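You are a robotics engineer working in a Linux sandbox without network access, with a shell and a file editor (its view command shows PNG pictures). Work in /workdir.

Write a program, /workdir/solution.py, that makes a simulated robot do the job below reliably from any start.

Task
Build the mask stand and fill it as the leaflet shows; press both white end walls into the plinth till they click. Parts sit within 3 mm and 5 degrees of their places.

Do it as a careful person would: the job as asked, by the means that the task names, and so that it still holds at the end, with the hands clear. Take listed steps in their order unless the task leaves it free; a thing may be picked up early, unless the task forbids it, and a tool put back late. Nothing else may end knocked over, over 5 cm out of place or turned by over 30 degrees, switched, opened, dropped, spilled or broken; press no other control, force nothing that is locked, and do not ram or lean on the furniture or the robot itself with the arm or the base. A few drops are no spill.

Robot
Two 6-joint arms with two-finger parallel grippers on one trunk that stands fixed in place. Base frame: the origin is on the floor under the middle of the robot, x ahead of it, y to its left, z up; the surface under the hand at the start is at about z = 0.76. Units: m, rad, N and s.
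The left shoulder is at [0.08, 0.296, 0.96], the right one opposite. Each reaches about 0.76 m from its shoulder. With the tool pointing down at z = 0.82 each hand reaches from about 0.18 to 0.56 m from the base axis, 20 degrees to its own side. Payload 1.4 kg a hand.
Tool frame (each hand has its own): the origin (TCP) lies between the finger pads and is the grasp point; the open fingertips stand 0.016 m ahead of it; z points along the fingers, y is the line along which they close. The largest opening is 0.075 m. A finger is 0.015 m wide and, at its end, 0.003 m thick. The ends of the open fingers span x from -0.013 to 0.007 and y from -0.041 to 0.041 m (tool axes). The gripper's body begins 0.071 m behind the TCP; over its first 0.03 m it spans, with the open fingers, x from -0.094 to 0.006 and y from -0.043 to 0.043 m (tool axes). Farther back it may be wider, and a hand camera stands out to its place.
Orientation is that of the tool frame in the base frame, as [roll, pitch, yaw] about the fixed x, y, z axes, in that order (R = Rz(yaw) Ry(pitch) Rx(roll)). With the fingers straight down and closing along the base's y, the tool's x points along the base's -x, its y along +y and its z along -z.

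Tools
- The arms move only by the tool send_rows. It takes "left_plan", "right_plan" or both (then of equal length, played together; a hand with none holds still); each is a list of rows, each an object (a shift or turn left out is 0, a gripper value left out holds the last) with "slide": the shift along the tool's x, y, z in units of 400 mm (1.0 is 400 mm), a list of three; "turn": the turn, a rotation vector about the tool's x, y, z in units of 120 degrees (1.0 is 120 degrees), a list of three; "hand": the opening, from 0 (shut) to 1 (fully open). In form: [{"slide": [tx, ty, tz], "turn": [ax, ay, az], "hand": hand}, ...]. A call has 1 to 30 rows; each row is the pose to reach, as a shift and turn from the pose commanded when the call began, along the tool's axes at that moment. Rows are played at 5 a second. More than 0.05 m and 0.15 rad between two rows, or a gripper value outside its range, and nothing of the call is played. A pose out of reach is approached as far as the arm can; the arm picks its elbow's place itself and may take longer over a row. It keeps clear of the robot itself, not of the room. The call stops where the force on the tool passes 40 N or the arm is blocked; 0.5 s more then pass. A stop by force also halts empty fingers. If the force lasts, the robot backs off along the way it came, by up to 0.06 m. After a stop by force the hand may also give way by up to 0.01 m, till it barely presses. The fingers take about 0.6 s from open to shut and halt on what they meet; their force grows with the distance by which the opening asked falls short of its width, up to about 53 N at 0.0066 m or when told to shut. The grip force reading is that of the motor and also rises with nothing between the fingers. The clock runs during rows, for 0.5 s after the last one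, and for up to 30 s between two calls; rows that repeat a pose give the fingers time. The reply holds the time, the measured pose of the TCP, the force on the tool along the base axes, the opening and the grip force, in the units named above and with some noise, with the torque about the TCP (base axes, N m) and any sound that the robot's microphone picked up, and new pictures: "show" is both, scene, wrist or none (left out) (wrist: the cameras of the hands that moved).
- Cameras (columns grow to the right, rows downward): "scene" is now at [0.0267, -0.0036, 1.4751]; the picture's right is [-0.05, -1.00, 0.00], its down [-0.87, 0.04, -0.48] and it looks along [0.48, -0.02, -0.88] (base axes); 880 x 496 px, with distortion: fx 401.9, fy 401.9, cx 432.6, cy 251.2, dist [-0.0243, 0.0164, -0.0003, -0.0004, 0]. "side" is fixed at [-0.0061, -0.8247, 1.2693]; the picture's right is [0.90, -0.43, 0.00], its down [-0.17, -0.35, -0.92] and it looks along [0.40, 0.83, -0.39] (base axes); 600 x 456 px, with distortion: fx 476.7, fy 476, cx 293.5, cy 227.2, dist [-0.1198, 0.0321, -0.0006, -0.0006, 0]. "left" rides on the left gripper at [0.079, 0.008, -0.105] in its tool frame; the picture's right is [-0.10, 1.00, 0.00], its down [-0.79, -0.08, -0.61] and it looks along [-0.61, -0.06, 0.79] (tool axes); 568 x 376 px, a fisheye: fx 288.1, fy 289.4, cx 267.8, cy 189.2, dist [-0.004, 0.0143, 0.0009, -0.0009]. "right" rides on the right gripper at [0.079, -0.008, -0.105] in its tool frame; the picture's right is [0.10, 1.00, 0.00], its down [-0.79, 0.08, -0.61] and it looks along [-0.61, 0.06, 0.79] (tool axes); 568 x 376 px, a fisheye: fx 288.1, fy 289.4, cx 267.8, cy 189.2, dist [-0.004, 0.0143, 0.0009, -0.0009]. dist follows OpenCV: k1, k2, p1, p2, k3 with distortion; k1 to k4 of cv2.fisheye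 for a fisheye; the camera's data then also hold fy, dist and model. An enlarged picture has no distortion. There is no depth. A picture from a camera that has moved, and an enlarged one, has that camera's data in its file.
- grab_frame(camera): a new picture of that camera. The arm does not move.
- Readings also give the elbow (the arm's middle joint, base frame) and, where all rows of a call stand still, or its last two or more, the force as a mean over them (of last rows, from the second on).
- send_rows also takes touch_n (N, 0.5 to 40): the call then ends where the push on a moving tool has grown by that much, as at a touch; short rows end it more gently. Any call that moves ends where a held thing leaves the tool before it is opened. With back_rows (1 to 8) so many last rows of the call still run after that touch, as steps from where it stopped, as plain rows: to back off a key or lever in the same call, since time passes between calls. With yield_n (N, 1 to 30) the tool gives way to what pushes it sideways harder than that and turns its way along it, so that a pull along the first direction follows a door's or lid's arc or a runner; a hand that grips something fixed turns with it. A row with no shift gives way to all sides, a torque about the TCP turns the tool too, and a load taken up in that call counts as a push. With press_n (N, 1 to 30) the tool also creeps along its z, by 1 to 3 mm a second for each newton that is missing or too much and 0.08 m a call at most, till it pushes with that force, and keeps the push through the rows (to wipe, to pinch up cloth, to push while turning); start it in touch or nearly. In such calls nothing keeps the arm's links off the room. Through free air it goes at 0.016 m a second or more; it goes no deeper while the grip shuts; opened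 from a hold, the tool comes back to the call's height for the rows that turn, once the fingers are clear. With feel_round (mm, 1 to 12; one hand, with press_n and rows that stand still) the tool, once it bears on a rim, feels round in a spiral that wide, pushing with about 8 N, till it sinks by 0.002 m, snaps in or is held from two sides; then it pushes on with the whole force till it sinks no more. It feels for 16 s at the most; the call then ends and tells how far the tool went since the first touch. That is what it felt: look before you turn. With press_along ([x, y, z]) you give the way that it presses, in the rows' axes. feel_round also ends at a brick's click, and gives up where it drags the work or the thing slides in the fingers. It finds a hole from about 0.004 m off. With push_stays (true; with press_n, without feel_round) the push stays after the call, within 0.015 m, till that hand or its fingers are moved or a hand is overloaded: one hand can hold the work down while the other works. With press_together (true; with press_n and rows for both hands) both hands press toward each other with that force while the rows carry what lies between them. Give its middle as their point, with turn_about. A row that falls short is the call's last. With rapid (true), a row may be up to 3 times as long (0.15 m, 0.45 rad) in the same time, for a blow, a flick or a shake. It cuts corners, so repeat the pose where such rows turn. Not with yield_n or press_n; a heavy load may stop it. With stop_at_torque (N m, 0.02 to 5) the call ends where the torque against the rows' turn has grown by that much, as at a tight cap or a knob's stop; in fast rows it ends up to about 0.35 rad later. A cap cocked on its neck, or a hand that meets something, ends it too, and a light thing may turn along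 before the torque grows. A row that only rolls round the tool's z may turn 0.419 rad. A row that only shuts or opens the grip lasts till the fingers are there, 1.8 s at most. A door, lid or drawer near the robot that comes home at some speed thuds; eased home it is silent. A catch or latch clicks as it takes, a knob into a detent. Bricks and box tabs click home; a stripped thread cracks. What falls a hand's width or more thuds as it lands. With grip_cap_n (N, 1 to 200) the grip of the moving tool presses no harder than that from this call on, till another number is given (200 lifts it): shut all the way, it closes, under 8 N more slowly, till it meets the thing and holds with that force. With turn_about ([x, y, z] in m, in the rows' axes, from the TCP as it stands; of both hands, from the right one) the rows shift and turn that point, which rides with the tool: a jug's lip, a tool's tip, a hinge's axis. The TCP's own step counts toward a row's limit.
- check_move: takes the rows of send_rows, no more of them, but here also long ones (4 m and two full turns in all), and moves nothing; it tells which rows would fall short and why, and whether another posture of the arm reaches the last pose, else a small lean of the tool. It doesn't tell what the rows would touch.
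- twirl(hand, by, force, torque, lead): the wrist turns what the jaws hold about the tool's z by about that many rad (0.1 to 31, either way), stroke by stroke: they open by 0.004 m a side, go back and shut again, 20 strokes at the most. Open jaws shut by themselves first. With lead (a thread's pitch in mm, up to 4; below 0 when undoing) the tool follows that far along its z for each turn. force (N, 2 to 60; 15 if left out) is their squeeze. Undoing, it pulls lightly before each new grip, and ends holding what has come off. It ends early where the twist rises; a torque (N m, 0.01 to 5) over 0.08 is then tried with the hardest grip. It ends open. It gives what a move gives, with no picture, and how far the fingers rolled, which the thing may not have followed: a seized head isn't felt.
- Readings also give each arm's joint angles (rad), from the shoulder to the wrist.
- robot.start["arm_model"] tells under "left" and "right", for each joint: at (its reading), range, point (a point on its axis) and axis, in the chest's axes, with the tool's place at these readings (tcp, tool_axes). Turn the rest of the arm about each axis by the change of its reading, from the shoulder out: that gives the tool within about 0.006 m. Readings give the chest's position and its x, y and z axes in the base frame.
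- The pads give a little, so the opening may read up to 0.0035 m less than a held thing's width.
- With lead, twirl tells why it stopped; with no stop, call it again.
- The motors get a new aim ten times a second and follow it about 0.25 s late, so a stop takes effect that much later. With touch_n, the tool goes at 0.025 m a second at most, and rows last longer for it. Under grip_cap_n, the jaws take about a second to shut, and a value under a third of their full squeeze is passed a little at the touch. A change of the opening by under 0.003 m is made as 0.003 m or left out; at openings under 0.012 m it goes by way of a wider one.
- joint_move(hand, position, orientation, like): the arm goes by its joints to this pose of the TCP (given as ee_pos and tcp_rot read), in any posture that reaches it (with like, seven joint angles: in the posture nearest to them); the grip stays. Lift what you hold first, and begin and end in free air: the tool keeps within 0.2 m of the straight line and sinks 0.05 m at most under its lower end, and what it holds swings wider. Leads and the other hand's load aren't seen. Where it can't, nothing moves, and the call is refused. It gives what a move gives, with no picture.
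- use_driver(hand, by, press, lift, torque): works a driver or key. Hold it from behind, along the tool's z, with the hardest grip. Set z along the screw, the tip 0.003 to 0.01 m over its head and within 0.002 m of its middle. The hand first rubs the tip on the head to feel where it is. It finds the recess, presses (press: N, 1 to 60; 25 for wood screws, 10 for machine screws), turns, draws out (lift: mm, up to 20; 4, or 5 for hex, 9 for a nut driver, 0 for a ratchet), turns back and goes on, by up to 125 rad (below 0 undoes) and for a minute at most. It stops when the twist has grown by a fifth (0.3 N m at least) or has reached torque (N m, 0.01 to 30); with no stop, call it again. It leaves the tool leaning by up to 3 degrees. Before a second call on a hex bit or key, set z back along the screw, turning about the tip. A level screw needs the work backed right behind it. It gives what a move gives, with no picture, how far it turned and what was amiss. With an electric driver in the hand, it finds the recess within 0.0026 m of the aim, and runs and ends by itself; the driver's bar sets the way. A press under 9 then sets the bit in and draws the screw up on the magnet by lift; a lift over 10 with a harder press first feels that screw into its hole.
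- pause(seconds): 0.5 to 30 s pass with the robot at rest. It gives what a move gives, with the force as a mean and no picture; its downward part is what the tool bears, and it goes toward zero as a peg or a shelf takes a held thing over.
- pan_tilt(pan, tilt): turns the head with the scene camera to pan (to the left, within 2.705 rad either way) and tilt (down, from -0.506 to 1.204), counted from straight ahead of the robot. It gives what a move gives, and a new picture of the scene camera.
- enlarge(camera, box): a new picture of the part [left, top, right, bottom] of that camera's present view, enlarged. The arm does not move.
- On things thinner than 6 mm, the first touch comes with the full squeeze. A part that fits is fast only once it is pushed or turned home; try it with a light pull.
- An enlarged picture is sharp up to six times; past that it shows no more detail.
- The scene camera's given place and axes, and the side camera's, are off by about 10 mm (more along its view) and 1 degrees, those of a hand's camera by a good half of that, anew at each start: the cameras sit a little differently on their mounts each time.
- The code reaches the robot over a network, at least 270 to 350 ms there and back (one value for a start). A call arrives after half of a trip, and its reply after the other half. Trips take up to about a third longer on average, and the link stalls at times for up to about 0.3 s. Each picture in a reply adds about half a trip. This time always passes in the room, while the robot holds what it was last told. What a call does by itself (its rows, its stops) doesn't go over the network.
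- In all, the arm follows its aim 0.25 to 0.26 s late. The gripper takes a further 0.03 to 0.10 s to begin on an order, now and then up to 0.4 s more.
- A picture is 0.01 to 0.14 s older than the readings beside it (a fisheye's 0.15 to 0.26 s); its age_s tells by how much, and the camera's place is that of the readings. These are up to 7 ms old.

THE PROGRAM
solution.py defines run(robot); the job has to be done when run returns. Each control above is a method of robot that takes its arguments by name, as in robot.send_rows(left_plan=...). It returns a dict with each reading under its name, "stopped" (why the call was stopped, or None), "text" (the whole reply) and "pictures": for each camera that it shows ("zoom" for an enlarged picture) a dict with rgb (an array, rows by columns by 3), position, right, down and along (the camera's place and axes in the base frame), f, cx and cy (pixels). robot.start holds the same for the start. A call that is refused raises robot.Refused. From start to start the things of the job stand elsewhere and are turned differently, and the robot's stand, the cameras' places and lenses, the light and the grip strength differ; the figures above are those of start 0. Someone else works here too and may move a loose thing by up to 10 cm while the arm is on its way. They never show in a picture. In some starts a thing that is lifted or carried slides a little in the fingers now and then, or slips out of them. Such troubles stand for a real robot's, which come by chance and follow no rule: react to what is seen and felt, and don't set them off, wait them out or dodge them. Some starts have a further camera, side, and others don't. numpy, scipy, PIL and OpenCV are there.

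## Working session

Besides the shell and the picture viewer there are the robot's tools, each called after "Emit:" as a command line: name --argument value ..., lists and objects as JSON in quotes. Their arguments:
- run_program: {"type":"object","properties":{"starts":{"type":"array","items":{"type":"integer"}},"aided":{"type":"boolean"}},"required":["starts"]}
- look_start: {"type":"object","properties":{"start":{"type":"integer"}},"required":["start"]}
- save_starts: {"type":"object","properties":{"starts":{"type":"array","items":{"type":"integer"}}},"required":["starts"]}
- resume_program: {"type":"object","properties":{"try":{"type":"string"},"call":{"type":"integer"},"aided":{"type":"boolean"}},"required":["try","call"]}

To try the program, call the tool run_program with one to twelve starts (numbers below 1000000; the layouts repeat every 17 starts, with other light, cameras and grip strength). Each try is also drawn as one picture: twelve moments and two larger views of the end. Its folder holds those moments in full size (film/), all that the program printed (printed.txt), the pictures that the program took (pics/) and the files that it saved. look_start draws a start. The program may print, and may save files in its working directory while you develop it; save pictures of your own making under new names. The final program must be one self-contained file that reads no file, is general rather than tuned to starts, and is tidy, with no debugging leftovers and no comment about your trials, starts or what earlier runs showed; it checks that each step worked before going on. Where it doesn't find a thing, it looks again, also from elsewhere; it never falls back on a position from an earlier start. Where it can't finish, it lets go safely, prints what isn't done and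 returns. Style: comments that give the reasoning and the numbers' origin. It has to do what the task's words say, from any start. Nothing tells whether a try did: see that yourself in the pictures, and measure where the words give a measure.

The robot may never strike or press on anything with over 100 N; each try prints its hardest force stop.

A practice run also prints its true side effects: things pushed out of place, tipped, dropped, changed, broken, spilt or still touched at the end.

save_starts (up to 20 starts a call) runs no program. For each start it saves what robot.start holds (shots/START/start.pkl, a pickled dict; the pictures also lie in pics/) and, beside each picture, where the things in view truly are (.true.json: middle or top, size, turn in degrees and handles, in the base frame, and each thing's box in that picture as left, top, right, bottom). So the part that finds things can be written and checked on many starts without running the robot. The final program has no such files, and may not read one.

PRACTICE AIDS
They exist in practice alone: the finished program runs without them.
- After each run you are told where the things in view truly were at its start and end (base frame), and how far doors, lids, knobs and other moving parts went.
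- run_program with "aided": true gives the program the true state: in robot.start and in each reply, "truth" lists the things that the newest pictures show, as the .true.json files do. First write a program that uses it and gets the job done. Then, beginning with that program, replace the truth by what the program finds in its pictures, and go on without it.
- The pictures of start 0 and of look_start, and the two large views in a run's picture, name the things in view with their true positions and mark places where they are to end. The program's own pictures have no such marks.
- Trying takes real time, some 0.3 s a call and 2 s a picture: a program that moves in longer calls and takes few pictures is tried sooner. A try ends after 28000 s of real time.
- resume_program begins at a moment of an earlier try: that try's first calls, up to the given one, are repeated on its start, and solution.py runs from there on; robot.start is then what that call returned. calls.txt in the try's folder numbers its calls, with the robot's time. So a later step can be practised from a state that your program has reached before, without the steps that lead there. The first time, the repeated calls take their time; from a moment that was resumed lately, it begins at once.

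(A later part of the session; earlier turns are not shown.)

```bash
cd /workdir; cat src/90_steps.py src/99_run.py
```

```text
# -------------------------------------------------------- taking and fitting

GENTLE_GRIP = 20  # N: neither crushes a bundle nor bends a panel edge to edge
CLICK_FORCES = (12, 20, 28, 36, 44, 52)  # N; push fits take up to 45
TOLERANCE = 3 * MM  # as the task gives it
SHUT_TIP = 18 * MM  # how far the shut fingertips stand ahead of the TCP


def shows(fit, thing, share=0.5):
    count, found = fit.support(thing)
    return count >= 25 and found >= share


def reach_for(bench, arm, part, closing, opening):
    """Bring the open fingers round a part, correcting by the hand's camera."""
    bench.travel(arm, way_out(arm, part.T @ closing, opening, bench.obstacles(arm), 0.065),
                 opening)
    if not shows(bench.look(arm, [part], part.corners), part):
        raise Trouble(f"the {part.name} is not where it was")
    # A part that lies flat is felt for with the fingertips on the floor.
    flat = abs(part.T[2, 0]) > 0.7 and not bench.holder(part)
    above = at(z=(part.shape.size[0] + 0.004) * flat)
    arm.glide(above @ part.T @ closing, 0.008)
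    bench.look(arm, [part])
    for allowed in (0.6, 0.8, 1.2) if flat else (1.5,):
        if apart(arm.hand, above @ part.T @ closing)[0] > allowed * MM:
            arm.glide(above @ part.T @ closing)
    if flat:
        arm.creep(arm.joints(line(arm.hand, at(z=-0.004) @ part.T @ closing, 0.002, 0.01)))
        print("floor", gap(part.T @ closing, arm.hand)[:3] / MM)


def close_on(bench, arm, part, grips, hold, closing):
    """Shut the fingers on a part and make sure that they hold it."""
    gentle = part in bench.bundles or part in bench.panels and grips.width > 0.01
    arm.set_opening(0, grip_cap_n=GENTLE_GRIP if gentle else 200)
    arm.note(bench.robot.call("pause", seconds=0.8))
    arm.width, arm.play_room = grips.width, grips.play
    if not arm.holds():
        raise Trouble(f"the fingers missed the {part.name}")
    off = inverse(part.T @ closing) @ arm.hand
    off[1, 3] = 0  # the jaws centre it
    arm.load, arm.grip = part, hold @ off


def look_at_load(bench, arm):
    if not any(shows(bench.look(arm, overhead=arm.load.corners, loose=loose), arm.load, 0.6)
               for loose in (3, 8)):
        raise Trouble(f"the {arm.load.name} can't be seen in the hand")


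def take(bench, part, arm, grips, hold, lean):
    closing = leaning(hold, lean)
    bench.park(bench.other(arm))
    opening = roomiest_opening(at(z=0.012 * (part.T[2, 2] < 0.7)) @ part.T @ closing,
                               grips.width + 0.03 * abs(lean * DEG),
                               bench.obstacles(arm, [part]), grips.play)
    reach_for(bench, arm, part, closing, opening)
    part.origin = part.T
    close_on(bench, arm, part, grips, hold, closing)
    if not bench.on_plinth(part):
        # 30 mm clears the 16 mm blocks that parts stand between.
        arm.glide(shifted(arm.hand, 0.03 * Z), 0.005, tremor=1.5)
    look_at_load(bench, arm)


def let_go(bench, arm):
    part, arm.load = arm.load, None
    opening = roomiest_opening(arm.hand, arm.width, bench.obstacles(arm, [part]), arm.play_room)
    arm.set_opening(opening)
    away = way_out(arm, arm.hand, opening, bench.obstacles(arm), 0.06)
    arm.creep(arm.joints(line(arm.hand, away, 0.006, 0.02)))


def hand_over(bench, plan, giver):
    part, taker = giver.load, bench.other(giver)
    hold, meeting = plan.meeting(giver)
    print("handover", giver.side, meeting[:3, 3], meeting[:3, 2], hold[:3, 3] / MM)
    bench.park(taker)
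    bench.travel(giver, meeting @ giver.grip)
    look_at_load(bench, giver)
    reach_for(bench, taker, part, hold, plan.fine.width + 2 * plan.fine.play)
    close_on(bench, taker, part, plan.fine, hold, hold)
    let_go(bench, giver)
    bench.park(giver)
    look_at_load(bench, taker)


def foot_of(part, goal):
    """Where the two ends of a part's foot are, less where they should be."""
    ends = np.outer([-1, 1], Y) * part.shape.high[1]
    return apply(inverse(goal) @ part.T, ends) - ends


def look_at_stand(bench, arm, loose=1):
    """See the held part and the stand together. Tells whether both showed."""
    points = np.vstack([arm.load.corners, bench.plinth.corners])
    for loose in (loose, 4):
        fit = bench.look(arm, [bench.plinth], points, loose)
        if shows(fit, arm.load) and shows(fit, bench.plinth):
            return True
    return False


def bring(bench, arm, way, touching=False):
    """Move the held part through poses that are given in the plinth's frame.
    The catch of a wall springs at a nudge of 1 N, so walls are touched softly."""
    hands = [arm.hand]
    for T in way:
        hands += line(hands[-1], bench.plinth.T @ T @ arm.grip, 0.002, 0.01)
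    if arm.spare(hands).min() < -0.01:
        raise Trouble(f"the {arm.side} arm can't reach that far")
    if touching and arm.load not in bench.walls:
        arm.creep(arm.joints(hands[1:]))
    else:
        arm.follow(arm.joints(hands[1:]), tremor=1.5, free=not touching)


def line_up(bench, arm, T):
    """Hover with the part's foot as near to a pose as friction allows: each
    settling lands within about a millimetre, so try a few."""
    for allowed in (0.4, 0.5, 0.6, 0.8, 1.0):
        bring(bench, arm, [T])
        miss = foot_of(arm.load, bench.plinth.T @ T)
        if abs(miss * [1, 0.6, 0]).max() < allowed * MM:
            break


def lift_clear(bench, arm):
    """If the held part is in the stand, draw it straight up and out."""
    part = arm.load
    now = inverse(bench.plinth.T) @ part.T
    rise = part.place[2, 3] + part.entry + 0.015 - now[2, 3]
    if bench.on_plinth(part) and rise > 0:
        bring(bench, arm, [at(z=rise) @ now], touching=True)


def enter(bench, arm):
    """Carry the held part to the stand and get its foot into the opening.

    A slot has only 0.5 mm of play. So a wall goes in with its nearer corner
    first and 6 mm short of the slot's end, slides up to that end, and is
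    then set upright: only the line-up across the slot has to be right.
    """
    part, end = arm.load, 0
    if part in bench.walls:
        along = (bench.plinth.T @ part.place)[:3, 1]
        end = -np.sign(along @ (bench.plinth.T[:3, 3] - arm.chain.shoulder))
    corner = at(y=end * part.shape.high[1])

    def lowered(depth, short, tilt):
        return (part.place @ at(0, -end * short * MM, part.mouth - depth * MM)
                @ corner @ spin(X, -end * tilt * DEG) @ inverse(corner))

    def foot():
        return foot_of(part, bench.plinth.T @ lowered(0, 0, 0))

    def look(loose=1):
        if not look_at_stand(bench, arm, loose):
            raise Trouble(f"the {part.name} and the plinth can't both be seen")

    lift_clear(bench, arm)
    bench.travel(arm, bench.plinth.T @ at(z=part.entry + 0.02) @ part.place @ arm.grip)
    look(loose=3)
    over = lowered(-3, 6, 4)
    bring(bench, arm, [at(z=part.entry - part.mouth + 0.002) @ over])
    # Should the pictures mislead, later attempts aim a little to each side.
    for aside in ((0, 0), (0, 0), (0, 0), (1, 0), (-1, 0), (0, 1), (0, -1), (2, 0), (-2, 0)):
        aside = at(*np.array(aside) * MM)
        look()
        line_up(bench, arm, over @ aside)
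        bring(bench, arm, [lowered(6, 6, 4) @ aside], touching=True)
        print("dip", foot().ravel() / MM)
        if foot()[:, 2].min() < -0.002:
            # The arm is soft, so it may have to aim well past the slot's end.
            for past in (4, 8, 12):
                if end * foot()[:, 1].mean() < -MM:
                    bring(bench, arm, [lowered(6, -past, 4)], touching=True)
            bring(bench, arm, [lowered(8, -3, 0), lowered(9, 0, 0)], touching=True)
            look()
            print("in", foot().ravel() / MM)
            if foot()[:, 2].max() < -0.003:
                return
        bring(bench, arm, [at(z=0.003) @ over], touching=True)
    raise Trouble(f"the {part.name} does not go in")


def descend(bench, arm):
    """Lower the held part in stages, so that a jam or a slide in the fingers
    is noticed before the soft arm pushes hard. The hand trails its aim on the
    way down, so each stage aims lower by what the last one fell short."""
    part, lag = arm.load, 0.0
    # Walls are pressed the last bit of the way; bundles are first centred.
    last = 3 * MM * (part in bench.walls + bench.bundles)

    def height():
        return foot_of(part, bench.plinth.T @ part.place)[:, 2].mean()

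    for _ in range(12):
        if height() < last + 2 * MM:
            return
        aim = max(height() - 0.028, last) - lag
        bring(bench, arm, [at(z=aim) @ part.place], touching=True)
        lag = max(height() - aim, 0)
        look_at_stand(bench, arm)
        print("stage", round(aim / MM), round(lag / MM, 1), foot_of(part, bench.plinth.T @ part.place).ravel() / MM)
        if lag > 0.012:
            break
    if height() > last + 4 * MM:
        raise Trouble(f"the {part.name} jams")


def misfit(bench, part, views):
    """Fit a part that rests in the stand. Tells how far its middle is from its
    place and how much it is turned; infinitely much if it doesn't show there."""
    cameras = [view.camera for view in views if view.camera is not bench.head]
    priors = [Prior(camera, camera.T, 1, 0.3) for camera in cameras]
    # A bundle stands flat on the plinth; the rest sit in close fits.
    freedom = np.array([(1, 1, 0.1), (0.1, 0.1, 0.5)] if part in bench.bundles
                       else [(0.4, 0.4, 1), (0.5, 0.2, 0.2)])
    for spread in (3 * freedom, 8 * freedom, [8, 4]):
        part.T = bench.plinth.T @ part.place
        fit = Fit(views, bench.things, bench.things, cameras + [bench.plinth, part],
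                  priors + [bench.prior(bench.plinth, 0.5),
                            Prior(part, part.place, *spread, bench.plinth)], 100)
        print("seat", part.name, "%d %.2f" % fit.support(part), *gap(part.place, inverse(bench.plinth.T) @ part.T) / np.repeat([MM, DEG], 3))
        if shows(fit, part, 0.6):
            middle = at(*part.shape.middle)
            return np.array(apart(bench.plinth.T @ part.place @ middle, part.T @ middle))
    return np.full(2, np.inf)


def centre(bench, arm):
    """A bundle has play all round, so only the hand can put it right. It is
    measured resting on the plinth, where its height is known, and moved 2 mm
    above that, where nothing drags on it."""
    part = arm.load
    for _ in range(4):
        line_up(bench, arm, at(z=0.002) @ part.place)
        bring(bench, arm, [at(z=-0.005) @ part.place], touching=True)
        far, turned = misfit(bench, part, [bench.stand_view(part)])
        if far < np.inf:
            arm.grip = inverse(part.T) @ arm.hand
        if far == np.inf or far < MM and turned < 1.5 * DEG:
            return
    line_up(bench, arm, at(z=0.002) @ part.place)


def press_down(bench, arm, forces):
    """Press straight down, harder each time, till a click is heard. The aim
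    of each joint leads by just what the force bends it. Returns that force."""
    rest = arm.q + arm.sag
    lever = arm.chain.jacobian(arm.q).T @ np.r_[-Z, 0, 0, 0] / arm.STIFFNESS
    force, clicks = 0, bench.robot.heard["snap"]
    for harder in forces:
        ramp = np.r_[np.linspace(force, harder, 4)[1:], harder, harder]
        force = harder
        with suppress(Trouble):  # the robot may stop a hard push by itself
            arm.play(rest + np.outer(ramp, lever))
        if bench.robot.heard["snap"] > clicks or arm.adrift:
            break
    if arm.adrift:
        print("blocked", force, arm.reply[arm.side + "_contact_force"])
        arm.regain()
    arm.play(np.array([rest] * 2))
    return force if bench.robot.heard["snap"] > clicks else None


def press_on(bench, part, spots, forces, arms):
    """Press a part of the stand down with the shut fingers of one of these
    arms, at the handiest of some spots along its top."""
    hands, costs = [], []
    for y, pitch, roll, yaw in product(spots, range(-45, 16, 15), range(-30, 31, 15),
                                       range(-90, 91, 45)):
        tip = apply(part.T, [0, y * MM, part.shape.high[2]])
        hands.append(at(*tip) @ spin(Y, pitch * DEG) @ spin(X, roll * DEG)
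                     @ spin(Z, yaw * DEG) @ DOWN @ at(z=-SHUT_TIP))
        costs.append((pitch / 20) ** 2 + (roll / 15) ** 2 + abs(y) / 60)
    hands = np.array(hands)
    costs = np.array([costs + sum(awkwardness(arm, at(z=z) @ hands, 0, bench.obstacles(
        arm, [part], parked=True)) for z in (0.002, 0.025)) for arm in arms])
    if costs.min() == np.inf:
        raise Trouble(f"no hand can press on the {part.name}")
    side, k = np.unravel_index(costs.argmin(), costs.shape)
    arm, spot = arms[side], inverse(part.T) @ hands[k]
    bench.park(bench.other(arm))
    bench.travel(arm, at(z=0.025) @ hands[k], 0)
    bench.look(arm, [bench.plinth, part], np.vstack([part.corners, bench.plinth.corners]))
    arm.glide(at(z=0.008) @ part.T @ spot, 0.005)
    arm.creep(arm.joints(line(arm.hand, at(z=-0.002) @ part.T @ spot, 0.002, 0.01)))
    print("touch", gap(part.T @ spot, arm.hand)[:3] / MM)
    touching = arm.hand
    force = press_down(bench, arm, forces)
    part.note_press(force, bench.robot.heard["pop"])
    arm.play(arm.joints([at(z=z) @ touching for z in (0.008, 0.025)]) + arm.sag)
    print("again", part.name, force)


def click_walls(bench):
    """See to it that both walls have clicked and stay so.

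    A nudge at a wall's top can spring its catch. That is heard as a pop but
    can't be seen, so after a pop both walls are pressed again. A wall that is
    home stays silent; it is pressed harder only while a click is still owing.
    """
    heard = bench.robot.heard
    for _ in range(12):
        for wall in bench.walls:
            wall.presses *= wall.pops == heard["pop"]
        wall = min(bench.walls, key=lambda wall: wall.presses)
        owing = heard["snap"] - heard["pop"] < 2
        if wall.presses > (2 if owing else 0):
            return
        most = np.inf if wall.presses else (wall.click_force or 36) + 8
        arms = [bench.arms[wall.presses - 1]] if wall.presses else bench.arms
        try:
            press_on(bench, wall, (-30, -20, 20, 30), [f for f in CLICK_FORCES if f <= most], arms)
        except Trouble as trouble:
            print("trouble", trouble)
            wall.note_press(None, heard["pop"])
            survey(bench)


def check_seat(bench, arm, part, allowed):
    """Measure from two sides how a part sits that has just been let go. If
    it is off by more than allowed, it counts as loose again."""
    near = bench.hand_view(arm)
    bench.locate_hand(arm, near)
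    bench.park(arm)
    if (misfit(bench, part, [near, bench.stand_view(part)]) > (allowed, 3.5 * DEG)).any():
        part.ride_on(None)
        raise Trouble(f"the {part.name} does not sit in its place")
    if part not in bench.bundles:
        part.local = part.place  # close fits are truer than the pictures


def get_hold(bench, part, afresh):
    """Have the part in a hand that can place it; if asked, in a new grip."""
    plan = Plan(bench, part)
    if not bench.holder(part):
        if part.T[2, 2] < 0.7 and part in bench.bundles:
            raise Trouble(f"the {part.name} is lying down")
        if bench.on_plinth(part):
            plan.places = [min(plan.places, key=lambda T: apart(bench.plinth.T @ T, part.T)[1])]
        take(bench, part, *plan.first_grip())
        afresh = False
    for _ in range(3):
        arm = bench.holder(part)
        # The true grip is a little off the planned one, so be more lenient now.
        costs = plan.placing(arm, arm.grip[None], least_gap=-MM, margin=0.03)
        if costs.min() < np.inf and arm.width == plan.fine.width and not afresh:
            part.place = plan.places[costs.argmin()]
            return arm
        lift_clear(bench, arm)
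        hand_over(bench, plan, arm)
        afresh = False
    raise Trouble(f"no hand gets a good grip on the {part.name}")


def install(bench, part, failures):
    arm = get_hold(bench, part, afresh=failures >= 2)
    if (abs(foot_of(part, bench.plinth.T @ part.place)) > (0.008, 0.02, part.mouth - 0.003)).any():
        enter(bench, arm)
    descend(bench, arm)
    if part in bench.walls:
        part.note_press(press_down(bench, arm, CLICK_FORCES[:-1]), bench.robot.heard["pop"])
        print("click", part.click_force)
    elif part in bench.bundles:
        centre(bench, arm)
    part.ride_on(bench.plinth)
    part.local = part.place
    let_go(bench, arm)
    # The pictures measure to about a millimetre, so first leave that in hand.
    check_seat(bench, arm, part, TOLERANCE - MM * (failures < 2))


# ------------------------------------------------------------------ the job

ATTEMPTS = 6  # for each part


def recover(bench):
    """After a mishap: note what has left a hand, and free the fingers."""
    for arm in bench.arms:
        arm.note(bench.robot.call("pause", seconds=1.0))
        if arm.adrift:
            arm.regain()
        if arm.load and not arm.holds():
            arm.load.T, arm.load = None, None
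        if not arm.load:
            arm.set_opening(min(arm.opening + 0.012, arm.WIDEST))
        elif bench.plinth.T is not None:
            with suppress(Trouble):
                lift_clear(bench, arm)


def build(bench):
    get_ready(bench)
    for step in (bench.walls, bench.panels, bench.bundles, [bench.rail]):
        failures = Counter()
        while todo := [part for part in step if not part.carrier]:
            # Within a step the order is free: a difficult part waits its turn.
            part = min(todo, key=lambda part: (not bench.holder(part), failures[part]))
            try:
                survey(bench)
                if part.T is None or bench.plinth.T is None:
                    raise Trouble(f"the {part.name} or the plinth is not to be seen")
                install(bench, part, failures[part])
            except Trouble as trouble:
                print("trouble", trouble)
                failures[part] += 1
                recover(bench)
                if failures[part] == ATTEMPTS:
                    raise
        click_walls(bench)


def put_back(bench, arm):
    """Set a part that can't be fitted down where it was taken from."""
    origin = arm.load.origin
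    bench.travel(arm, at(z=0.025) @ origin @ arm.grip)
    arm.glide(origin @ arm.grip, 0.005, free=False)
    let_go(bench, arm)


def run(robot):
    bench = Bench(robot)
    try:
        build(bench)
    except (Trouble, robot.Refused) as trouble:
        print(f"Not finished: {trouble}.")
    for arm in bench.arms:
        with suppress(Trouble, robot.Refused):
            if arm.load:
                put_back(bench, arm)
        with suppress(Trouble, robot.Refused):
            bench.park(arm)
    for part in bench.parts:
        if not part.carrier:
            print(f"Not done: the {part.name} is not in its place.")
    if bench.robot.heard["snap"] - bench.robot.heard["pop"] < 2:
        print("Not done: not both walls were heard to click and stay so.")
```

```bash
cd /workdir; cat src/10_geometry.py src/20_kinematics.py src/30_shapes.py src/35_parts.py
```

```text
import re
from collections import Counter, namedtuple
from contextlib import suppress
from functools import cached_property
from itertools import pairwise, product

import cv2
import numpy as np
from scipy.sparse.csgraph import shortest_path
from scipy.spatial.transform import Rotation

# ------------------------------------------------------------------ poses
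# A pose is a 4 x 4 matrix. Lengths are in metres; MM and DEG make small
# figures readable.

MM = 0.001
DEG = np.pi / 180
X, Y, Z = np.eye(3)


def turn(vector):
    """The rotation matrix of a rotation vector."""
    return cv2.Rodrigues(np.array(vector, float))[0]


def turn_vector(R):
    return Rotation.from_matrix(R[:3, :3]).as_rotvec()


def pose(R=np.eye(3), p=(0, 0, 0)):
    T = np.eye(4)
    T[:3, :3], T[:3, 3] = R[:3, :3], p
    return T


def at(x=0.0, y=0.0, z=0.0):
    return pose(p=(x, y, z))


def spin(axis, angle):
    return pose(turn(np.asarray(axis) * angle))


def inverse(T):
    return pose(T[:3, :3].T, -T[:3, :3].T @ T[:3, 3])


def apply(T, points):
    return np.asarray(points) @ T[:3, :3].T + T[:3, 3]


def unit(v):
    return v / (np.linalg.norm(v, axis=-1, keepdims=True) + 1e-12)


def shifted(T, by):
    return pose(T, T[:3, 3] + by)


def nudged(T, step):
    """T shifted by step[:3] and turned about its own origin by step[3:]."""
    return pose(turn(step[3:]) @ T[:3, :3], T[:3, 3] + step[:3])


def gap(A, B):
    """The step that nudges A into B."""
    return np.r_[B[:3, 3] - A[:3, 3], turn_vector(B[:3, :3] @ A[:3, :3].T)]


def apart(A, B):
    """Distance and angle between two poses."""
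    step = gap(A, B)
    return np.linalg.norm(step[:3]), np.linalg.norm(step[3:])


def line(A, B, shift, angle):
    """Poses from A (left out) to B, at most this shift and angle apart."""
    far, turned = apart(A, B)
    count = max(1, int(np.ceil(max(far / shift, turned / angle) - 1e-9)))
    step = gap(A, B)
    return [nudged(A, step * k / count) for k in range(1, count + 1)]


def heading(v):
    return np.arctan2(v[1], v[0])


def wrapped(angle):
    return (angle + np.pi) % (2 * np.pi) - np.pi


def angle_about(axis, a, b):
    """The signed angle from a to b (rows of vectors) about an axis."""
    return np.arctan2(np.sum(np.cross(a, b) * axis, -1), np.sum(a * b, -1))


def rotated(v, axis, angle):
    """Rodrigues' formula for rows of vectors, axes and angles."""
    c, s = np.cos(angle)[..., None], np.sin(angle)[..., None]
    along = np.sum(axis * v, -1, keepdims=True) * axis
    return along + (v - along) * c + np.cross(axis, v) * s


# Fingers straight down, closing along y, the hand's camera toward the robot.
DOWN = pose(np.diag([-1.0, 1.0, -1.0]))
HALF_TURN = spin(Z, np.pi)


# ------------------------------------------------------------- kinematics

class Chain:
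    """The joints of one arm, as robot.start["arm_model"] gives them.

    A swivel carries three parallel hinges (shoulder, elbow, wrist), then come
    a sideways hinge and the roll, whose axes cross. So the joint angles of a
    tool pose follow in closed form, for many poses at once.
    """

    USED = [0, 1, 3, 4, 5, 6]  # the model's third joint is a locked dummy

    def __init__(self, model, chest):
        self.rest = np.array(model["at"])[self.USED]
        self.limits = np.array(model["range"])[self.USED]
        self.points = apply(chest, np.array(model["point"])[self.USED])
        self.axes = unit(np.array(model["axis"])[self.USED] @ chest[:3, :3].T)
        axes = Rotation.from_matrix(np.array(model["tool_axes"]).T)
        self.tool = chest @ pose(axes.as_matrix(), model["tcp"])
        self.shoulder = self.points[1]
        roll, axis = self.points[5], self.axes[5]
        self.cross = roll + axis * ((self.points[4] - roll) @ axis)
        self.cross_in_tool = apply(inverse(self.tool), self.cross)

    def forward(self, q):
        """The tool's pose for each row of joint angles."""
        T = self.tool
        turns = (np.reshape(q, (-1, 6)) - self.rest).T
        for point, axis, angle in zip(self.points[::-1], self.axes[::-1],
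                                      turns[::-1]):
            step = np.tile(np.eye(4), (len(angle), 1, 1))
            step[:, :3, :3] = Rotation.from_rotvec(np.outer(angle, axis)).as_matrix()
            step[:, :3, 3] = point - step[:, :3, :3] @ point
            T = step @ T
        return T

    def jacobian(self, q):
        """How the tool is nudged by a turn of each joint."""
        here, *there = self.forward(q + 1e-4 * np.eye(7, 6, -1))
        return np.array([gap(here, T) for T in there]).T / 1e-4

    def solve(self, poses):
        """Joint angles, and the places of elbow, wrist and axis crossing."""
        T = np.asarray(poses).reshape(-1, 4, 4)
        swivel, hinge = self.axes[0], self.axes[1]
        base, shoulder, elbow, wrist = self.points[:4]
        level = np.array([1.0, 1.0, 0.0])
        cross = T[:, :3, 3] + T[:, :3, :3] @ self.cross_in_tool
        q0 = angle_about(swivel, (self.cross - base) * level,
                         (cross - base) * level)
        # Everything else is worked out with the swivel turned back.
        ahead = rotated(T[:, :3, 2], swivel, -q0)
        side = rotated(T[:, :3, 0], swivel, -q0)
        aim = base + rotated(cross - base, swivel, -q0)
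        pitch = angle_about(hinge, np.cross(hinge, self.tool[:3, 2]),
                            np.cross(hinge, ahead))
        aim = aim - rotated(self.cross - wrist, hinge, pitch) - shoulder
        upper, fore = elbow - shoulder, wrist - elbow
        a, b = np.linalg.norm(upper), np.linalg.norm(fore)
        cosine = (np.sum(aim ** 2, 1) - a * a - b * b) / (2 * a * b)
        bend = angle_about(hinge, upper, fore)
        q2 = np.sign(bend) * np.arccos(np.clip(cosine, -1, 1)) - bend
        q1 = angle_about(hinge, upper + rotated(fore, hinge, q2), aim)
        q3 = wrapped(pitch - q1 - q2)
        sideways = rotated(self.axes[4], hinge, pitch)
        q4 = angle_about(sideways, rotated(self.tool[:3, 2], hinge, pitch),
                         ahead)
        rolled = rotated(rotated(self.tool[:3, 0], hinge, pitch), sideways, q4)
        q5 = angle_about(ahead * np.sign(self.axes[5] @ self.tool[:3, 2]),
                         rolled, side)
        signs = np.r_[1, np.sign(self.axes[1:4] @ hinge), 1, 1]
        q = self.rest + np.stack([q0, q1, q2, q3, q4, q5], 1) * signs
        q[:, 5] = wrapped(q[:, 5])
        links = [shoulder + rotated(upper, hinge, q1), shoulder + aim]
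        links = [base + rotated(p - base, swivel, q0) for p in links]
        return q, np.stack(links + [cross], 1)

    def spare(self, q):
        """The least distance (rad) to a joint's limit; below 0 out of reach.
        A nearly straight elbow follows badly, so that counts as a limit too."""
        slack = np.minimum(q - self.limits[:, 0], self.limits[:, 1] - q)
        return np.minimum(slack.min(1), q[:, 2] - 0.45)


# ----------------------------------------------------------------- shapes

def crossed_boxes(boxes, points, eye):
    """The slab test: at which share of the way from each point to the eye
    does the line last leave a box? 0 where it crosses none."""
    with np.errstate(divide="ignore", invalid="ignore"):
        t = (boxes[:, :, None] - points[:, None]) / (eye - points)[:, None]
    enter, leave = t.min(1).max(2), t.max(1).min(2)
    return np.where((enter < leave) & (enter < 1), leave, 0).max(0, initial=0)


class Shape:
    """A solid made of boxes less box-shaped cuts, with points on its edges.

    Boxes are (x0, x1, y0, y1, z0, z1) in millimetres. Edges are rounded with
    the radius given, which moves their place in a picture a little. Prints
    are straight borders of colour: two ends and the normal of their face.
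    """

    SPACING = 1.5 * MM

    def __init__(self, solids, cuts=(), radius=0.5, prints=()):
        self.radius = radius * MM
        every = np.array(list(solids) + list(cuts), float).reshape(-1, 3, 2)
        grid = [np.unique(every[:, a]) for a in range(3)]
        full = np.zeros([len(g) - 1 for g in grid], bool)
        for k, box in enumerate(every):
            cells = [slice(*np.searchsorted(g, b)) for g, b in zip(grid, box)]
            full[tuple(cells)] = k < len(solids)
        grid = [g * MM for g in grid]
        self.low = np.array([g[0] for g in grid])
        self.high = np.array([g[-1] for g in grid])
        self.size = self.high - self.low
        self.middle = (self.high + self.low) / 2
        self.bounds = np.array([self.low, self.high])
        self.boxes = self._merge(full, grid)
        self.hull = self.boxes if len(solids) > 1 else self.bounds  # cuts filled in
        rows = self._sample_edges(full, grid)
        for first, last, normal in np.array(prints, float):
            count = int(np.linalg.norm(last - first) * MM / self.SPACING)
            rows += [np.r_[p * MM, unit(last - first), normal, normal, False]
                     for p in np.linspace(first, last, count)]
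        self.points, self.along, self.face_a, self.face_b, convex = np.split(
            np.array(rows), [3, 6, 9, 12], 1)
        self.convex = convex[:, 0] > 0
        # An evenly spread number for each point, to thin the points out by.
        self.rank = (np.arange(len(rows)) * 0.618034) % 1

    @staticmethod
    def _merge(full, grid):
        """Cover the filled cells with few boxes, for ray tests."""
        boxes, todo = [], full.copy()
        while todo.any():
            low = np.argwhere(todo)[0]
            high = low + 1
            for a in np.argsort(full.shape):
                while high[a] < full.shape[a]:
                    more = high + np.eye(3, dtype=int)[a]
                    if not full[tuple(map(slice, low, more))].all():
                        break
                    high = more
            todo[tuple(map(slice, low, high))] = False
            boxes.append([[g[i] for g, i in zip(grid, end)]
                          for end in (low, high)])
        return np.array(boxes)

    def _sample_edges(self, full, grid):
        """An edge runs where one or three of four cells round it are full."""
        rows = []
        for a in range(3):
            b, c = (a + 1) % 3, (a + 2) % 3
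            cells = np.pad(full.transpose(a, b, c), 1).astype(int)
            for j, k in np.ndindex(len(grid[b]), len(grid[c])):
                round_it = cells[:, j:j + 2, k:k + 2].reshape(-1, 4)
                kind = round_it @ [1, 2, 4, 8]
                ends = np.flatnonzero(np.diff(kind))
                for i, stop in zip(ends, ends[1:]):
                    four = round_it[i + 1]
                    if four.sum() not in (1, 3):
                        continue
                    convex = four.sum() == 1
                    odd = np.argmax(four == convex)
                    sign = -1 if convex else 1
                    sides = (sign * (2 * (odd // 2) - 1) * np.eye(3)[b],
                             sign * (2 * (odd % 2) - 1) * np.eye(3)[c])
                    first = grid[a][i] + self.radius + 0.5 * MM
                    last = grid[a][stop] - self.radius - 0.5 * MM
                    count = max(1, int((last - first) / self.SPACING))
                    for t in (np.arange(count) + 0.5) / count:
                        p = np.zeros(3)
                        p[[a, b, c]] = (first + t * (last - first),
                                        grid[b][j], grid[c][k])
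                        rows.append(np.r_[p, np.eye(3)[a], *sides, convex])
        return rows

    def outline(self, eye):
        """Where the rounded edges appear from an eye in the shape's frame,
        which of them face it, and which of those bound the silhouette."""
        ray = unit(eye - self.points)
        a = np.sum(ray * self.face_a, 1)
        b = np.sum(ray * self.face_b, 1)
        out = unit(self.face_a + self.face_b)
        # A face seen almost edge-on is too thin to show both of its edges.
        rim = self.convex & (np.minimum(a, b) < 0.02)
        facing = np.where(self.convex, np.maximum(a, b) > 0.02,
                          np.minimum(a, b) > 0.1)
        if self.radius >= 2 * MM:  # so round an edge is sharp only in outline
            facing &= rim | ~self.convex
        across = unit(np.cross(ray, self.along))
        across *= np.sign(np.sum(across * out, 1))[:, None]
        bulge = np.where(rim[:, None], across, out) - self.face_a - self.face_b
        points = self.points + self.radius * self.convex[:, None] * bulge
        return points, out, facing, rim

    def hides(self, points, eye):
        """Whether the solid lies between an eye and each of the points."""
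        return crossed_boxes(self.boxes, points[None], eye[None, None]) > 0

    def distance(self, points):
        """Distance of points from the solid; below 0 inside one of its boxes."""
        d = np.maximum(self.boxes[:, 0, None] - points,
                       points - self.boxes[:, 1, None])
        outside = np.linalg.norm(np.maximum(d, 0), axis=2)
        return (outside + np.minimum(d.max(2), 0)).min(0)


class Wire(Shape):
    """Lines (in millimetres) that show from wherever the camera is."""

    def __init__(self, lines):
        rows = [np.r_[p, unit(b - a)] for points in np.array(lines) * MM
                for a, b in zip(points, points[1:])
                for p in np.linspace(a, b, 12)[1:-1]]
        self.points, self.along = np.split(np.array(rows), 2, 1)
        self.rank = np.zeros(len(rows))

    def outline(self, eye):
        every = np.ones(len(self.points), bool)
        return self.points, 0 * self.points, every, every


def block(thick, long, z0, z1, x=0.0, y=0.0):
    return (x - thick / 2, x + thick / 2, y - long / 2, y + long / 2, z0, z1)


def bundle_shape(long, high):
    """A bundle has a 32 mm paper band round its middle, and a white hem
    along the top 7.5 % of its faces."""
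    prints = []
    for side in (-1, 1):
        prints.append([(-13, 16 * side, high), (13, 16 * side, high), Z])
        for x in (-16, 16):
            prints += [[(x, 16 * side, 4), (x, 16 * side, high - 4), X * x / 16],
                       [(x, 18 * side, 0.925 * high), (x, (long / 2 - 4) * side, 0.925 * high),
                        X * x / 16]]
    return Shape([block(32, long, 0, high)], radius=2, prints=prints)


# The parts, measured by fitting these models to close-ups. Each stands on its
# origin, with its thickness along x and its length along y.
SLOT_Y, SLOT_FLOOR, PLINTH_TOP = 98, 8, 22
GROOVE_X = 47
PLINTH = Shape([block(128, 232, 0, PLINTH_TOP)],
               [block(113, 15, SLOT_FLOOR, PLINTH_TOP, y=y)
                for y in (-SLOT_Y, SLOT_Y)])
WALL = Shape([block(14, 112, 0, 130)],
             [block(4, 5.2, 14, 130, x, y)
              for x in (-5, 5) for y in (-GROOVE_X, 0, GROOVE_X)]
             + [block(14, 13.2, 120, 130)])
RAIL = Shape([block(12, 236, 0, 44)],
             [block(12, 15.2, 0, 11, y=y) for y in (-SLOT_Y, SLOT_Y)])
PANELS = {colour: Shape([block(4, 189, 0, high)])
          for colour, high in (("blue", 70), ("orange", 58), ("green", 46))}
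BUNDLES = {"blue": bundle_shape(175, 92), "yellow": bundle_shape(150, 85)}
# The parts board has its origin in the middle of its top. Its wooden blocks
# are the panels' rack and the holders for the walls and the rail.
BOARD_THICK = 10.5
BOARD = Shape([block(310, 680, -BOARD_THICK, 0)])
BLOCKS = Shape(
    [(x0, x1, y - 8, y + 8, 0, 16) for y in (175, 300)
     for x0, x1 in ((-134, -117.5), (-112.5, -62.5), (-57.5, -7.5), (-2.5, 14))]
    + [(-75, -45, y0, y1, 0, 16) for y0, y1 in ((-182.5, -166.5), (-267.5, -197.5))]
    + [block(14, 16, 0, 16, x, y) for x in (88.5, 115.5) for y in (-160, -260)],
    radius=1)
TABLE_Z, TABLE_EDGE = 0.76, 0.15
BOARD_Z = TABLE_Z + BOARD_THICK * MM
# The outline of the fully open fingers, as the hand's own camera shows it.
FINGERS = Wire([[(x, side * (37.5 + y), z) for x, y, z in points]
                for side in (-1, 1) for points in (
                    ((7, 1.8, 15.2), (7, 6.4, -11.3), (6, 19, -41)),
                    ((6.1, -0.7, 16.2), (-3.8, -0.9, 15.8), (-13, -0.6, 6.8)))])
# The leaflet leans back by 27 degrees on an easel; its origin is at its foot.
LEAFLET = Shape([(0, 3, -210, 210, 0, 297)])
LEAFLET_LEAN = 27 * DEG
```

```bash
cd /workdir; cat src/50_clearance.py src/60_arm.py src/65_route.py
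```

```text
# -------------------------------------------------------------- clearance

def corners_of(boxes):
    return np.array(boxes, float).reshape(-1, 3, 2).transpose(0, 2, 1) * MM


# The hand in its tool frame (mm), taken from pictures of it: the carriage and
# the motor, and the camera with its strut.
HAND_BODY = corners_of([(-94, 6, -45, 45, -92, -71), (-76, -12, -32, 32, -195, -92)])
HAND_CAMERA = corners_of([(-12, 75, -11, 11, -129, -116), (68, 104, -22, 22, -132, -97)])


def finger_boxes(opening):
    """The two wedge-shaped fingers, in steps."""
    half = opening / 2 / MM
    steps = ((8, 16, -9, 3.5), (0, 8, -14, 5), (-12, 0, -20, 7), (-26, -12, -28, 13),
             (-41, -26, -42, 20), (-56, -41, -65, 25), (-71, -56, -90, 28))
    return corners_of([(x0, 7, *sorted((s * half, s * (half + thick))), z0, z1)
                       for s in (-1, 1) for z0, z1, x0, thick in steps])


def hand_boxes(opening):
    return np.vstack([finger_boxes(opening), HAND_BODY, HAND_CAMERA])


class Boxes:
    """Oriented boxes: for each of several moments, the same set of them."""

    def __init__(self, middles, axes, halves):
        self.middles, self.axes = middles, axes
        self.halves = np.broadcast_to(halves, middles.shape)

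    @classmethod
    def riding(cls, poses, corners):
        """Boxes (low and high corner) that ride with each of the poses."""
        T = np.asarray(poses).reshape(-1, 4, 4)
        corners = np.asarray(corners).reshape(-1, 2, 3)
        middles = corners.mean(1) @ T[:, :3, :3].transpose(0, 2, 1)
        axes = np.repeat(T[:, None, :3, :3], len(corners), 1)
        return cls(middles + T[:, None, :3, 3], axes,
                   (corners[:, 1] - corners[:, 0]) / 2)

    @classmethod
    def join(cls, sets):
        return cls(*(np.concatenate([getattr(s, name) for s in sets], 1)
                     for name in ("middles", "axes", "halves")))

    def clearance(self, fixed, enough=0.04):
        """For each moment, the least gap to a fixed set of boxes, by the
        separating-axis test. Gaps over `enough` aren't told apart."""
        least = np.full(len(self.middles), enough)
        between = fixed.middles[0] - self.middles[:, :, None]
        local = np.einsum("nabi,bij->nabj", between, fixed.axes[0])
        rough = (np.linalg.norm(np.maximum(abs(local) - fixed.halves[0], 0), axis=3)
                 - np.linalg.norm(self.halves, axis=2)[..., None])
        n, a, b = np.nonzero(rough < enough)
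        A = self.axes[n, a].transpose(0, 2, 1)
        B = fixed.axes[0, b].transpose(0, 2, 1)
        crossed = np.cross(A[:, :, None], B[:, None]).reshape(-1, 9, 3)
        ways = unit(np.concatenate([A, B, crossed], 1))
        gaps = abs(ways @ between[n, a, b, :, None])
        for axes, halves in ((A, self.halves[n, a]), (B, fixed.halves[0, b])):
            gaps -= abs(ways @ axes.transpose(0, 2, 1)) @ halves[..., None]
        gaps[np.linalg.norm(ways, axis=2) < 0.5] = -1
        np.minimum.at(least, n, gaps.max((1, 2), initial=-1))
        return least

    def crossed(self, points, eye):
        """As crossed_boxes, for the boxes of the first moment."""
        local = np.einsum("bpi,bij->bpj", np.vstack([eye, points])
                          - self.middles[0, :, None], self.axes[0])
        ends = np.stack([-self.halves[0], self.halves[0]], 1)
        return crossed_boxes(ends, local[:, 1:], local[:, :1])


# ---------------------------------------------------------------- the arms

class Trouble(Exception):
    """A step did not work out."""


class Listener:
    """The robot's controls, with a count of the sounds in their replies."""

    def __init__(self, robot):
        self.controls, self.start, self.heard = robot, robot.start, Counter()

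    def call(self, control, **arguments):
        reply = getattr(self.controls, control)(**arguments)
        for sounds in re.findall(r"heard: (.*)", reply["text"]):
            self.heard.update(re.findall(r"[a-z]+", sounds))
        return reply


class Calibration:
    """Where the hand truly is, given its readings.

    The readings err by millimetres and degrees. The hand's camera shows the
    true pose; a shift of the base, offsets of the joints and a shift of the
    tool are fitted to all that it has shown.
    """

    SPREAD = np.r_[np.array([12, 12, 3]) * MM, np.array([0.3, 0.3, 1]) * DEG,
                   np.array([1, 1, 1, 2, 2, 3]) * DEG,
                   np.ones(3) * 2 * MM, np.ones(3) * 1.5 * DEG]
    NOISE = np.r_[np.ones(3) * 1.5 * MM, np.ones(3) * 0.35 * DEG]

    def __init__(self, chain):
        self.chain = chain
        self.held, self.pull = np.diag(self.SPREAD ** -2), np.zeros(18)
        self.base, self.offsets, self.tool = np.eye(4), np.zeros(6), np.eye(4)

    def hands(self, q):
        return self.base @ self.chain.forward(q + self.offsets) @ self.tool

    def solve(self, hands):
        """As Chain.solve, for true poses of the hand."""
        q, links = self.chain.solve(inverse(self.base) @ hands
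                                    @ inverse(self.tool))
        return q - self.offsets, apply(self.base, links)

    def slopes(self, q):
        T = self.chain.forward(q)[0]
        base = np.eye(6)
        base[:3, 3:] = np.cross(T[:3, 3], np.eye(3))
        return np.c_[base, self.chain.jacobian(q), np.kron(np.eye(2), T[:3, :3])]

    def learn(self, q, hand):
        A = self.slopes(q) / self.NOISE[:, None]
        known = np.linalg.solve(self.held, self.pull)
        miss = gap(self.hands(q)[0], hand) / self.NOISE
        self.held += A.T @ A
        self.pull += A.T @ (miss + A @ known)
        base, self.offsets, tool = np.linalg.solve(self.held, self.pull).reshape(3, 6)
        self.base, self.tool = nudged(np.eye(4), base), nudged(np.eye(4), tool)

    def doubt(self, q):
        """How many millimetres and degrees the estimate may be off."""
        A = self.slopes(q)
        spread = np.sqrt(np.diag(A @ np.linalg.solve(self.held, A.T))
                         + self.NOISE ** 2)
        return spread[:3].max() / MM, spread[3:].max() / DEG


class Arm:
    """One arm, moved by true poses of its hand."""

    # Friction lets each joint rest this far (rad) either side of its aim. A
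    # tremor of twice that, fading out, leaves the tool within half a
    # millimetre. Shoulder and elbow swing against each other to keep it small.
    TREMOR = np.array([4.5, 12, -10.5, 13, 9, 8]) * 1e-3
    FADE = np.linspace(2.4, 0.8, 10)
    STIFFNESS = np.array([80.0, 80, 80, 10, 10, 10])  # N m per rad
    WIDEST = 75 * MM

    def __init__(self, robot, side):
        self.robot, self.side = robot, side
        start = robot.start
        chest = pose(np.array(start["chest axes"]).T, start["chest position"])
        self.chain = Chain(start["arm_model"][side], chest)
        self.calibration = Calibration(self.chain)
        self.note(start)
        self.lens = start["pictures"][side]
        self.mount = inverse(self.read) @ camera_pose(self.lens)
        self.camera = Body(side + " camera")
        self.order = self.read      # the pose last commanded
        self.adrift = True          # ... which is only a guess at times
        self.sag = np.zeros(6)      # aim less reading of the joints, at rest
        self.leftover = np.zeros(6)  # what the calibration misses just here
        self.load = self.grip = None  # the held part, and the hand in its frame
        self.width = 0.0            # of the part, between the fingers
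        self.play_room = 0.0        # how far each finger may open from it

    def note(self, reply):
        self.reply = reply
        angles = Rotation.from_euler("xyz", reply[self.side + "_tcp_rot"])
        self.read = pose(angles.as_matrix(), reply[self.side + "_ee_pos"])
        self.q = self.chain.solve(self.read)[0][0]
        self.opening = reply[self.side + "_gripper_width"]

    @property
    def hand(self):
        return nudged(self.calibration.hands(self.q)[0], self.leftover)

    def holds(self):
        """Whether the fingers stand as far apart as the load is wide there.
        The pads give by up to 3.5 mm."""
        return max(self.width - 5 * MM, 0.4 * MM) < self.opening < self.width + 4 * MM

    def saw_hand_at(self, hand):
        self.calibration.learn(self.q, hand)
        self.leftover = gap(self.calibration.hands(self.q)[0], hand)

    def joints(self, hands):
        return self.calibration.solve(
            np.array([nudged(T, -self.leftover) for T in hands]))[0]

    def spare(self, hands):
        return self.chain.spare(self.calibration.solve(np.asarray(hands))[0])

    def boxes(self, hands, opening):
        """The hand, the wrist and the two long links at each of its poses."""
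        hands = np.reshape(hands, (-1, 4, 4))
        elbow, wrist, cross = self.calibration.solve(hands)[1].transpose(1, 0, 2)
        hinge = unit(np.cross(Z, cross - self.chain.points[0]))
        # The wrist's link runs 0.0735 m down and 0.04 m back to the crossing;
        # the sideways hinge's motor sticks out 0.1 m ahead of that.
        outward = rotated(unit(wrist - cross), hinge,
                          np.array(90 * DEG + np.arctan2(0.04, 0.0735)))
        links = ((self.chain.shoulder + 0 * elbow, elbow, 0.04),
                 (elbow, wrist, 0.036), (wrist, cross, 0.04),
                 (cross, cross + 0.07 * outward, 0.034))
        sets = [Boxes.riding(hands, hand_boxes(opening))]
        for start, end, half in links:
            along = unit(end - start)
            axes = np.stack([along, hinge, np.cross(along, hinge)], 2)
            halves = np.full(start.shape, half)
            halves[:, 0] = np.linalg.norm(end - start, axis=1) / 2 + 0.8 * half
            sets.append(Boxes((start + end)[:, None] / 2, axes[:, None],
                              halves[:, None]))
        return Boxes.join(sets)

    def play(self, aims, opening=None, **options):
        """Send rows of joint aims."""
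        low, high = self.chain.limits.T
        orders = []
        for T in self.chain.forward(np.clip(aims, low + 0.004, high - 0.004)):
            orders += line(([self.order] + orders)[-1], T, 0.048, 0.145)
        for first in range(0, len(orders), 30):
            rows = []
            for T in orders[first:first + 30]:
                step = inverse(self.order) @ T
                rows.append({"slide": (step[:3, 3] / 0.4).tolist(),
                             "turn": (turn_vector(step) / (120 * DEG)).tolist()})
                if opening is not None:
                    rows[-1]["hand"] = float(np.clip(opening / self.WIDEST, 0, 1))
            self.note(self.robot.call("send_rows", **{self.side + "_plan": rows}, **options))
            self.order = T
            if self.load:
                self.load.T = self.hand @ inverse(self.grip)
            if self.reply["stopped"] or "out of reach" in self.reply["text"]:
                self.order, self.adrift = self.read, True
                raise Trouble(f"the {self.side} arm was stopped: "
                              f"{self.reply['stopped'] or 'out of reach'}")

    def regain(self):
        """Make the commanded pose known again, by an order in the base frame."""
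        q = np.clip(self.q + self.sag, *(self.chain.limits + [0.02, -0.02]).T)
        self.order = self.chain.forward(q)[0]
        angles = Rotation.from_matrix(self.order[:3, :3]).as_euler("xyz")
        self.note(self.robot.call(
            "joint_move", hand=self.side, position=self.order[:3, 3].tolist(),
            orientation=angles.tolist(), like=np.insert(q, 2, 0).tolist()))
        self.adrift = False

    def follow(self, q, tremor=0.0, free=True, **options):
        """Go through joint angles, trembling on the way if asked, and settle
        at the last. If that is in free air, the sag is noted."""
        sizes = np.r_[np.full(len(q), tremor), self.FADE, 0]
        sizes *= (-1) ** np.arange(len(sizes))[::-1]
        q = np.vstack([q] + [q[-1]] * (len(self.FADE) + 1))
        self.play(q + self.sag + np.outer(sizes, self.TREMOR), **options)
        if free:
            self.sag += 0.45 * np.clip(q[-1] - self.q, -0.02, 0.02)

    def creep(self, q):
        """Go through joint angles with no tremor, which would shake what the
        hand touches. Instead, each moving joint's aim leads by its friction."""
        way = np.vstack([self.q, q, q[-1], q[-1]])
        lead = np.clip((way[3:] - way[:-3]) / 0.004, -1, 1) * abs(self.TREMOR)
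        self.play(np.vstack([q + lead, q[-1] + lead[-1]]) + self.sag)

    def glide(self, goal, pace=0.012, **options):
        """Move the hand along a straight line, so many metres to a row."""
        hands = line(self.hand, goal, pace, pace * 4)
        if self.spare(hands).min() < -0.01:
            raise Trouble(f"the {self.side} arm can't reach that far")
        self.follow(self.joints(hands), **options)

    def set_opening(self, opening, **options):
        aim = self.chain.solve(self.order)[0]
        self.play(np.repeat(aim, 3, 0), opening, **options)


# ------------------------------------------------------------------ routes

SWING = np.array([0.5, 0.5, 0.4, 0.25, 0.2, 0.12])  # tool's metres per rad


class Route:
    """A way for an arm from where it is to a pose of its hand: the shortest
    one through random postures that keeps clear, checked lazily."""

    # Fast moves stray by up to 10 mm and slow ones by half of that.
    MARGINS = (25 * MM, 14 * MM)

    def __init__(self, arm, goal, obstacles, opening):
        self.arm, self.goal = arm, goal
        self.obstacles, self.opening = obstacles, opening
        self.ends = np.vstack([arm.q, arm.joints([goal])])
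        if arm.chain.spare(self.ends)[1] < -0.01:
            raise Trouble(f"the {arm.side} arm can't reach that far")
        self.end_room = self.room(self.ends)
        self.rng = np.random.default_rng(0)
        for self.margin in self.MARGINS:
            self.corners = self.search()
            if self.corners is not None:
                return
        raise Trouble(f"the {arm.side} arm finds no clear way")

    def room(self, q):
        arm = self.arm
        hands = arm.calibration.hands(q)
        boxes = [arm.boxes(hands, self.opening)]
        if arm.load:
            boxes.append(Boxes.riding(hands @ inverse(arm.grip),
                                      arm.load.shape.bounds))
        return Boxes.join(boxes).clearance(self.obstacles)

    def clear(self, q):
        """The ends may be close to things; from there on the gap has to grow."""
        away = np.linalg.norm((q[:, None] - self.ends) * SWING, axis=2)
        needed = (self.end_room - 0.25 * abs(self.end_room) - MM + 0.1 * away).min(1)
        return self.room(q) >= np.minimum(needed, self.margin)

    @staticmethod
    def between(a, b):
        count = int(np.linalg.norm((b - a) * SWING) / 0.01) + 2
        return np.linspace(a, b, count)

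    def exits(self):
        """Postures on straight lines from both ends, to get out of narrows."""
        hands = []
        for T in (self.arm.hand, self.goal):
            across = unit(T[:3, 1] * [1, 1, 0])
            ways = [Z] + [unit(rotated(across, Z, np.array(k * 90 * DEG)) + rise * Z)
                          for k in range(4) for rise in (0, 1)]
            hands += [shifted(T, far * way) for way in ways for far in (0.035, 0.07, 0.11)]
        return self.arm.joints(hands)

    def postures(self, spread, count=200):
        """Poses above the straight way, and postures scattered round them."""
        arm, start, (first, last) = self.arm, self.arm.hand, self.ends
        shares = np.clip(self.rng.uniform(-0.5, 1.5, count), 0, 1)
        lifts = self.rng.uniform(0, 0.2, count)
        step = gap(start, self.goal)
        q = arm.joints([shifted(nudged(start, share * step), lift * Z)
                        for share, lift in zip(shares, lifts)])
        lost = arm.chain.spare(q) < -0.5
        q[lost] = first + np.outer(shares[lost], last - first)
        q += self.rng.normal(0, spread, q.shape) / np.maximum(SWING, 0.4)
        return np.clip(q, *(arm.chain.limits + [0.06, -0.06]).T)

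    def passable(self, a, b):
        return self.clear(self.between(a, b)).all()

    def search(self):
        if self.passable(*self.ends):
            return self.ends
        nodes, checked = self.ends, {}
        for spread in (0, 0.01, 0.04, 0.1, 0.2):
            more = self.postures(spread) if spread else self.exits()
            more = more[self.arm.chain.spare(more) > 0.05]
            nodes = np.vstack([nodes, more[self.clear(more)][:70]])
            lengths = np.linalg.norm((nodes[:, None] - nodes) * SWING, axis=2)
            near = lengths.argsort(1).argsort(1) <= 12
            lengths *= near | near.T
            for _ in range(300):
                for leg, good in checked.items():
                    lengths[leg] *= good
                before = shortest_path(lengths, indices=0, return_predecessors=True)[1]
                way = [1]
                while way[0] > 0:
                    way.insert(0, before[way[0]])
                if way[0] < 0:
                    break
                legs = list(zip(way, way[1:]))
                for a, b in legs:
                    if (a, b) not in checked:
                        checked[a, b] = checked[b, a] = self.passable(nodes[a], nodes[b])
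                if all(checked[leg] for leg in legs):
                    return self.shortened(nodes[way])
        return None

    def shortened(self, corners):
        if len(corners) <= 2:
            return corners
        k = next((k for k in range(len(corners) - 1, 1, -1)
                  if self.passable(corners[0], corners[k])), 1)
        return np.vstack([corners[:1], self.shortened(corners[k:])])

    def rows(self, pace):
        """Joint angles row by row: slow at the corners and where it is tight."""
        rows = []
        for a, b in zip(self.corners, self.corners[1:]):
            q = self.between(a, b)
            gone = np.linalg.norm((q - a) * SWING, axis=1)
            ramp = np.sqrt(0.02 * (np.minimum(gone, gone[-1] - gone) + 0.003))
            tight = np.maximum(1.5 * (self.room(q) - 7 * MM), 0.007)
            speed = np.minimum(np.minimum(ramp, tight), pace)
            time = np.r_[0, np.cumsum(np.diff(gone) / np.minimum(speed[1:], speed[:-1]))]
            ticks = np.linspace(0, time[-1], int(time[-1]) + 2)[1:]
            rows.append(a + np.outer(np.interp(ticks, time, np.linspace(0, 1, len(q))), b - a))
        return np.vstack(rows)
```

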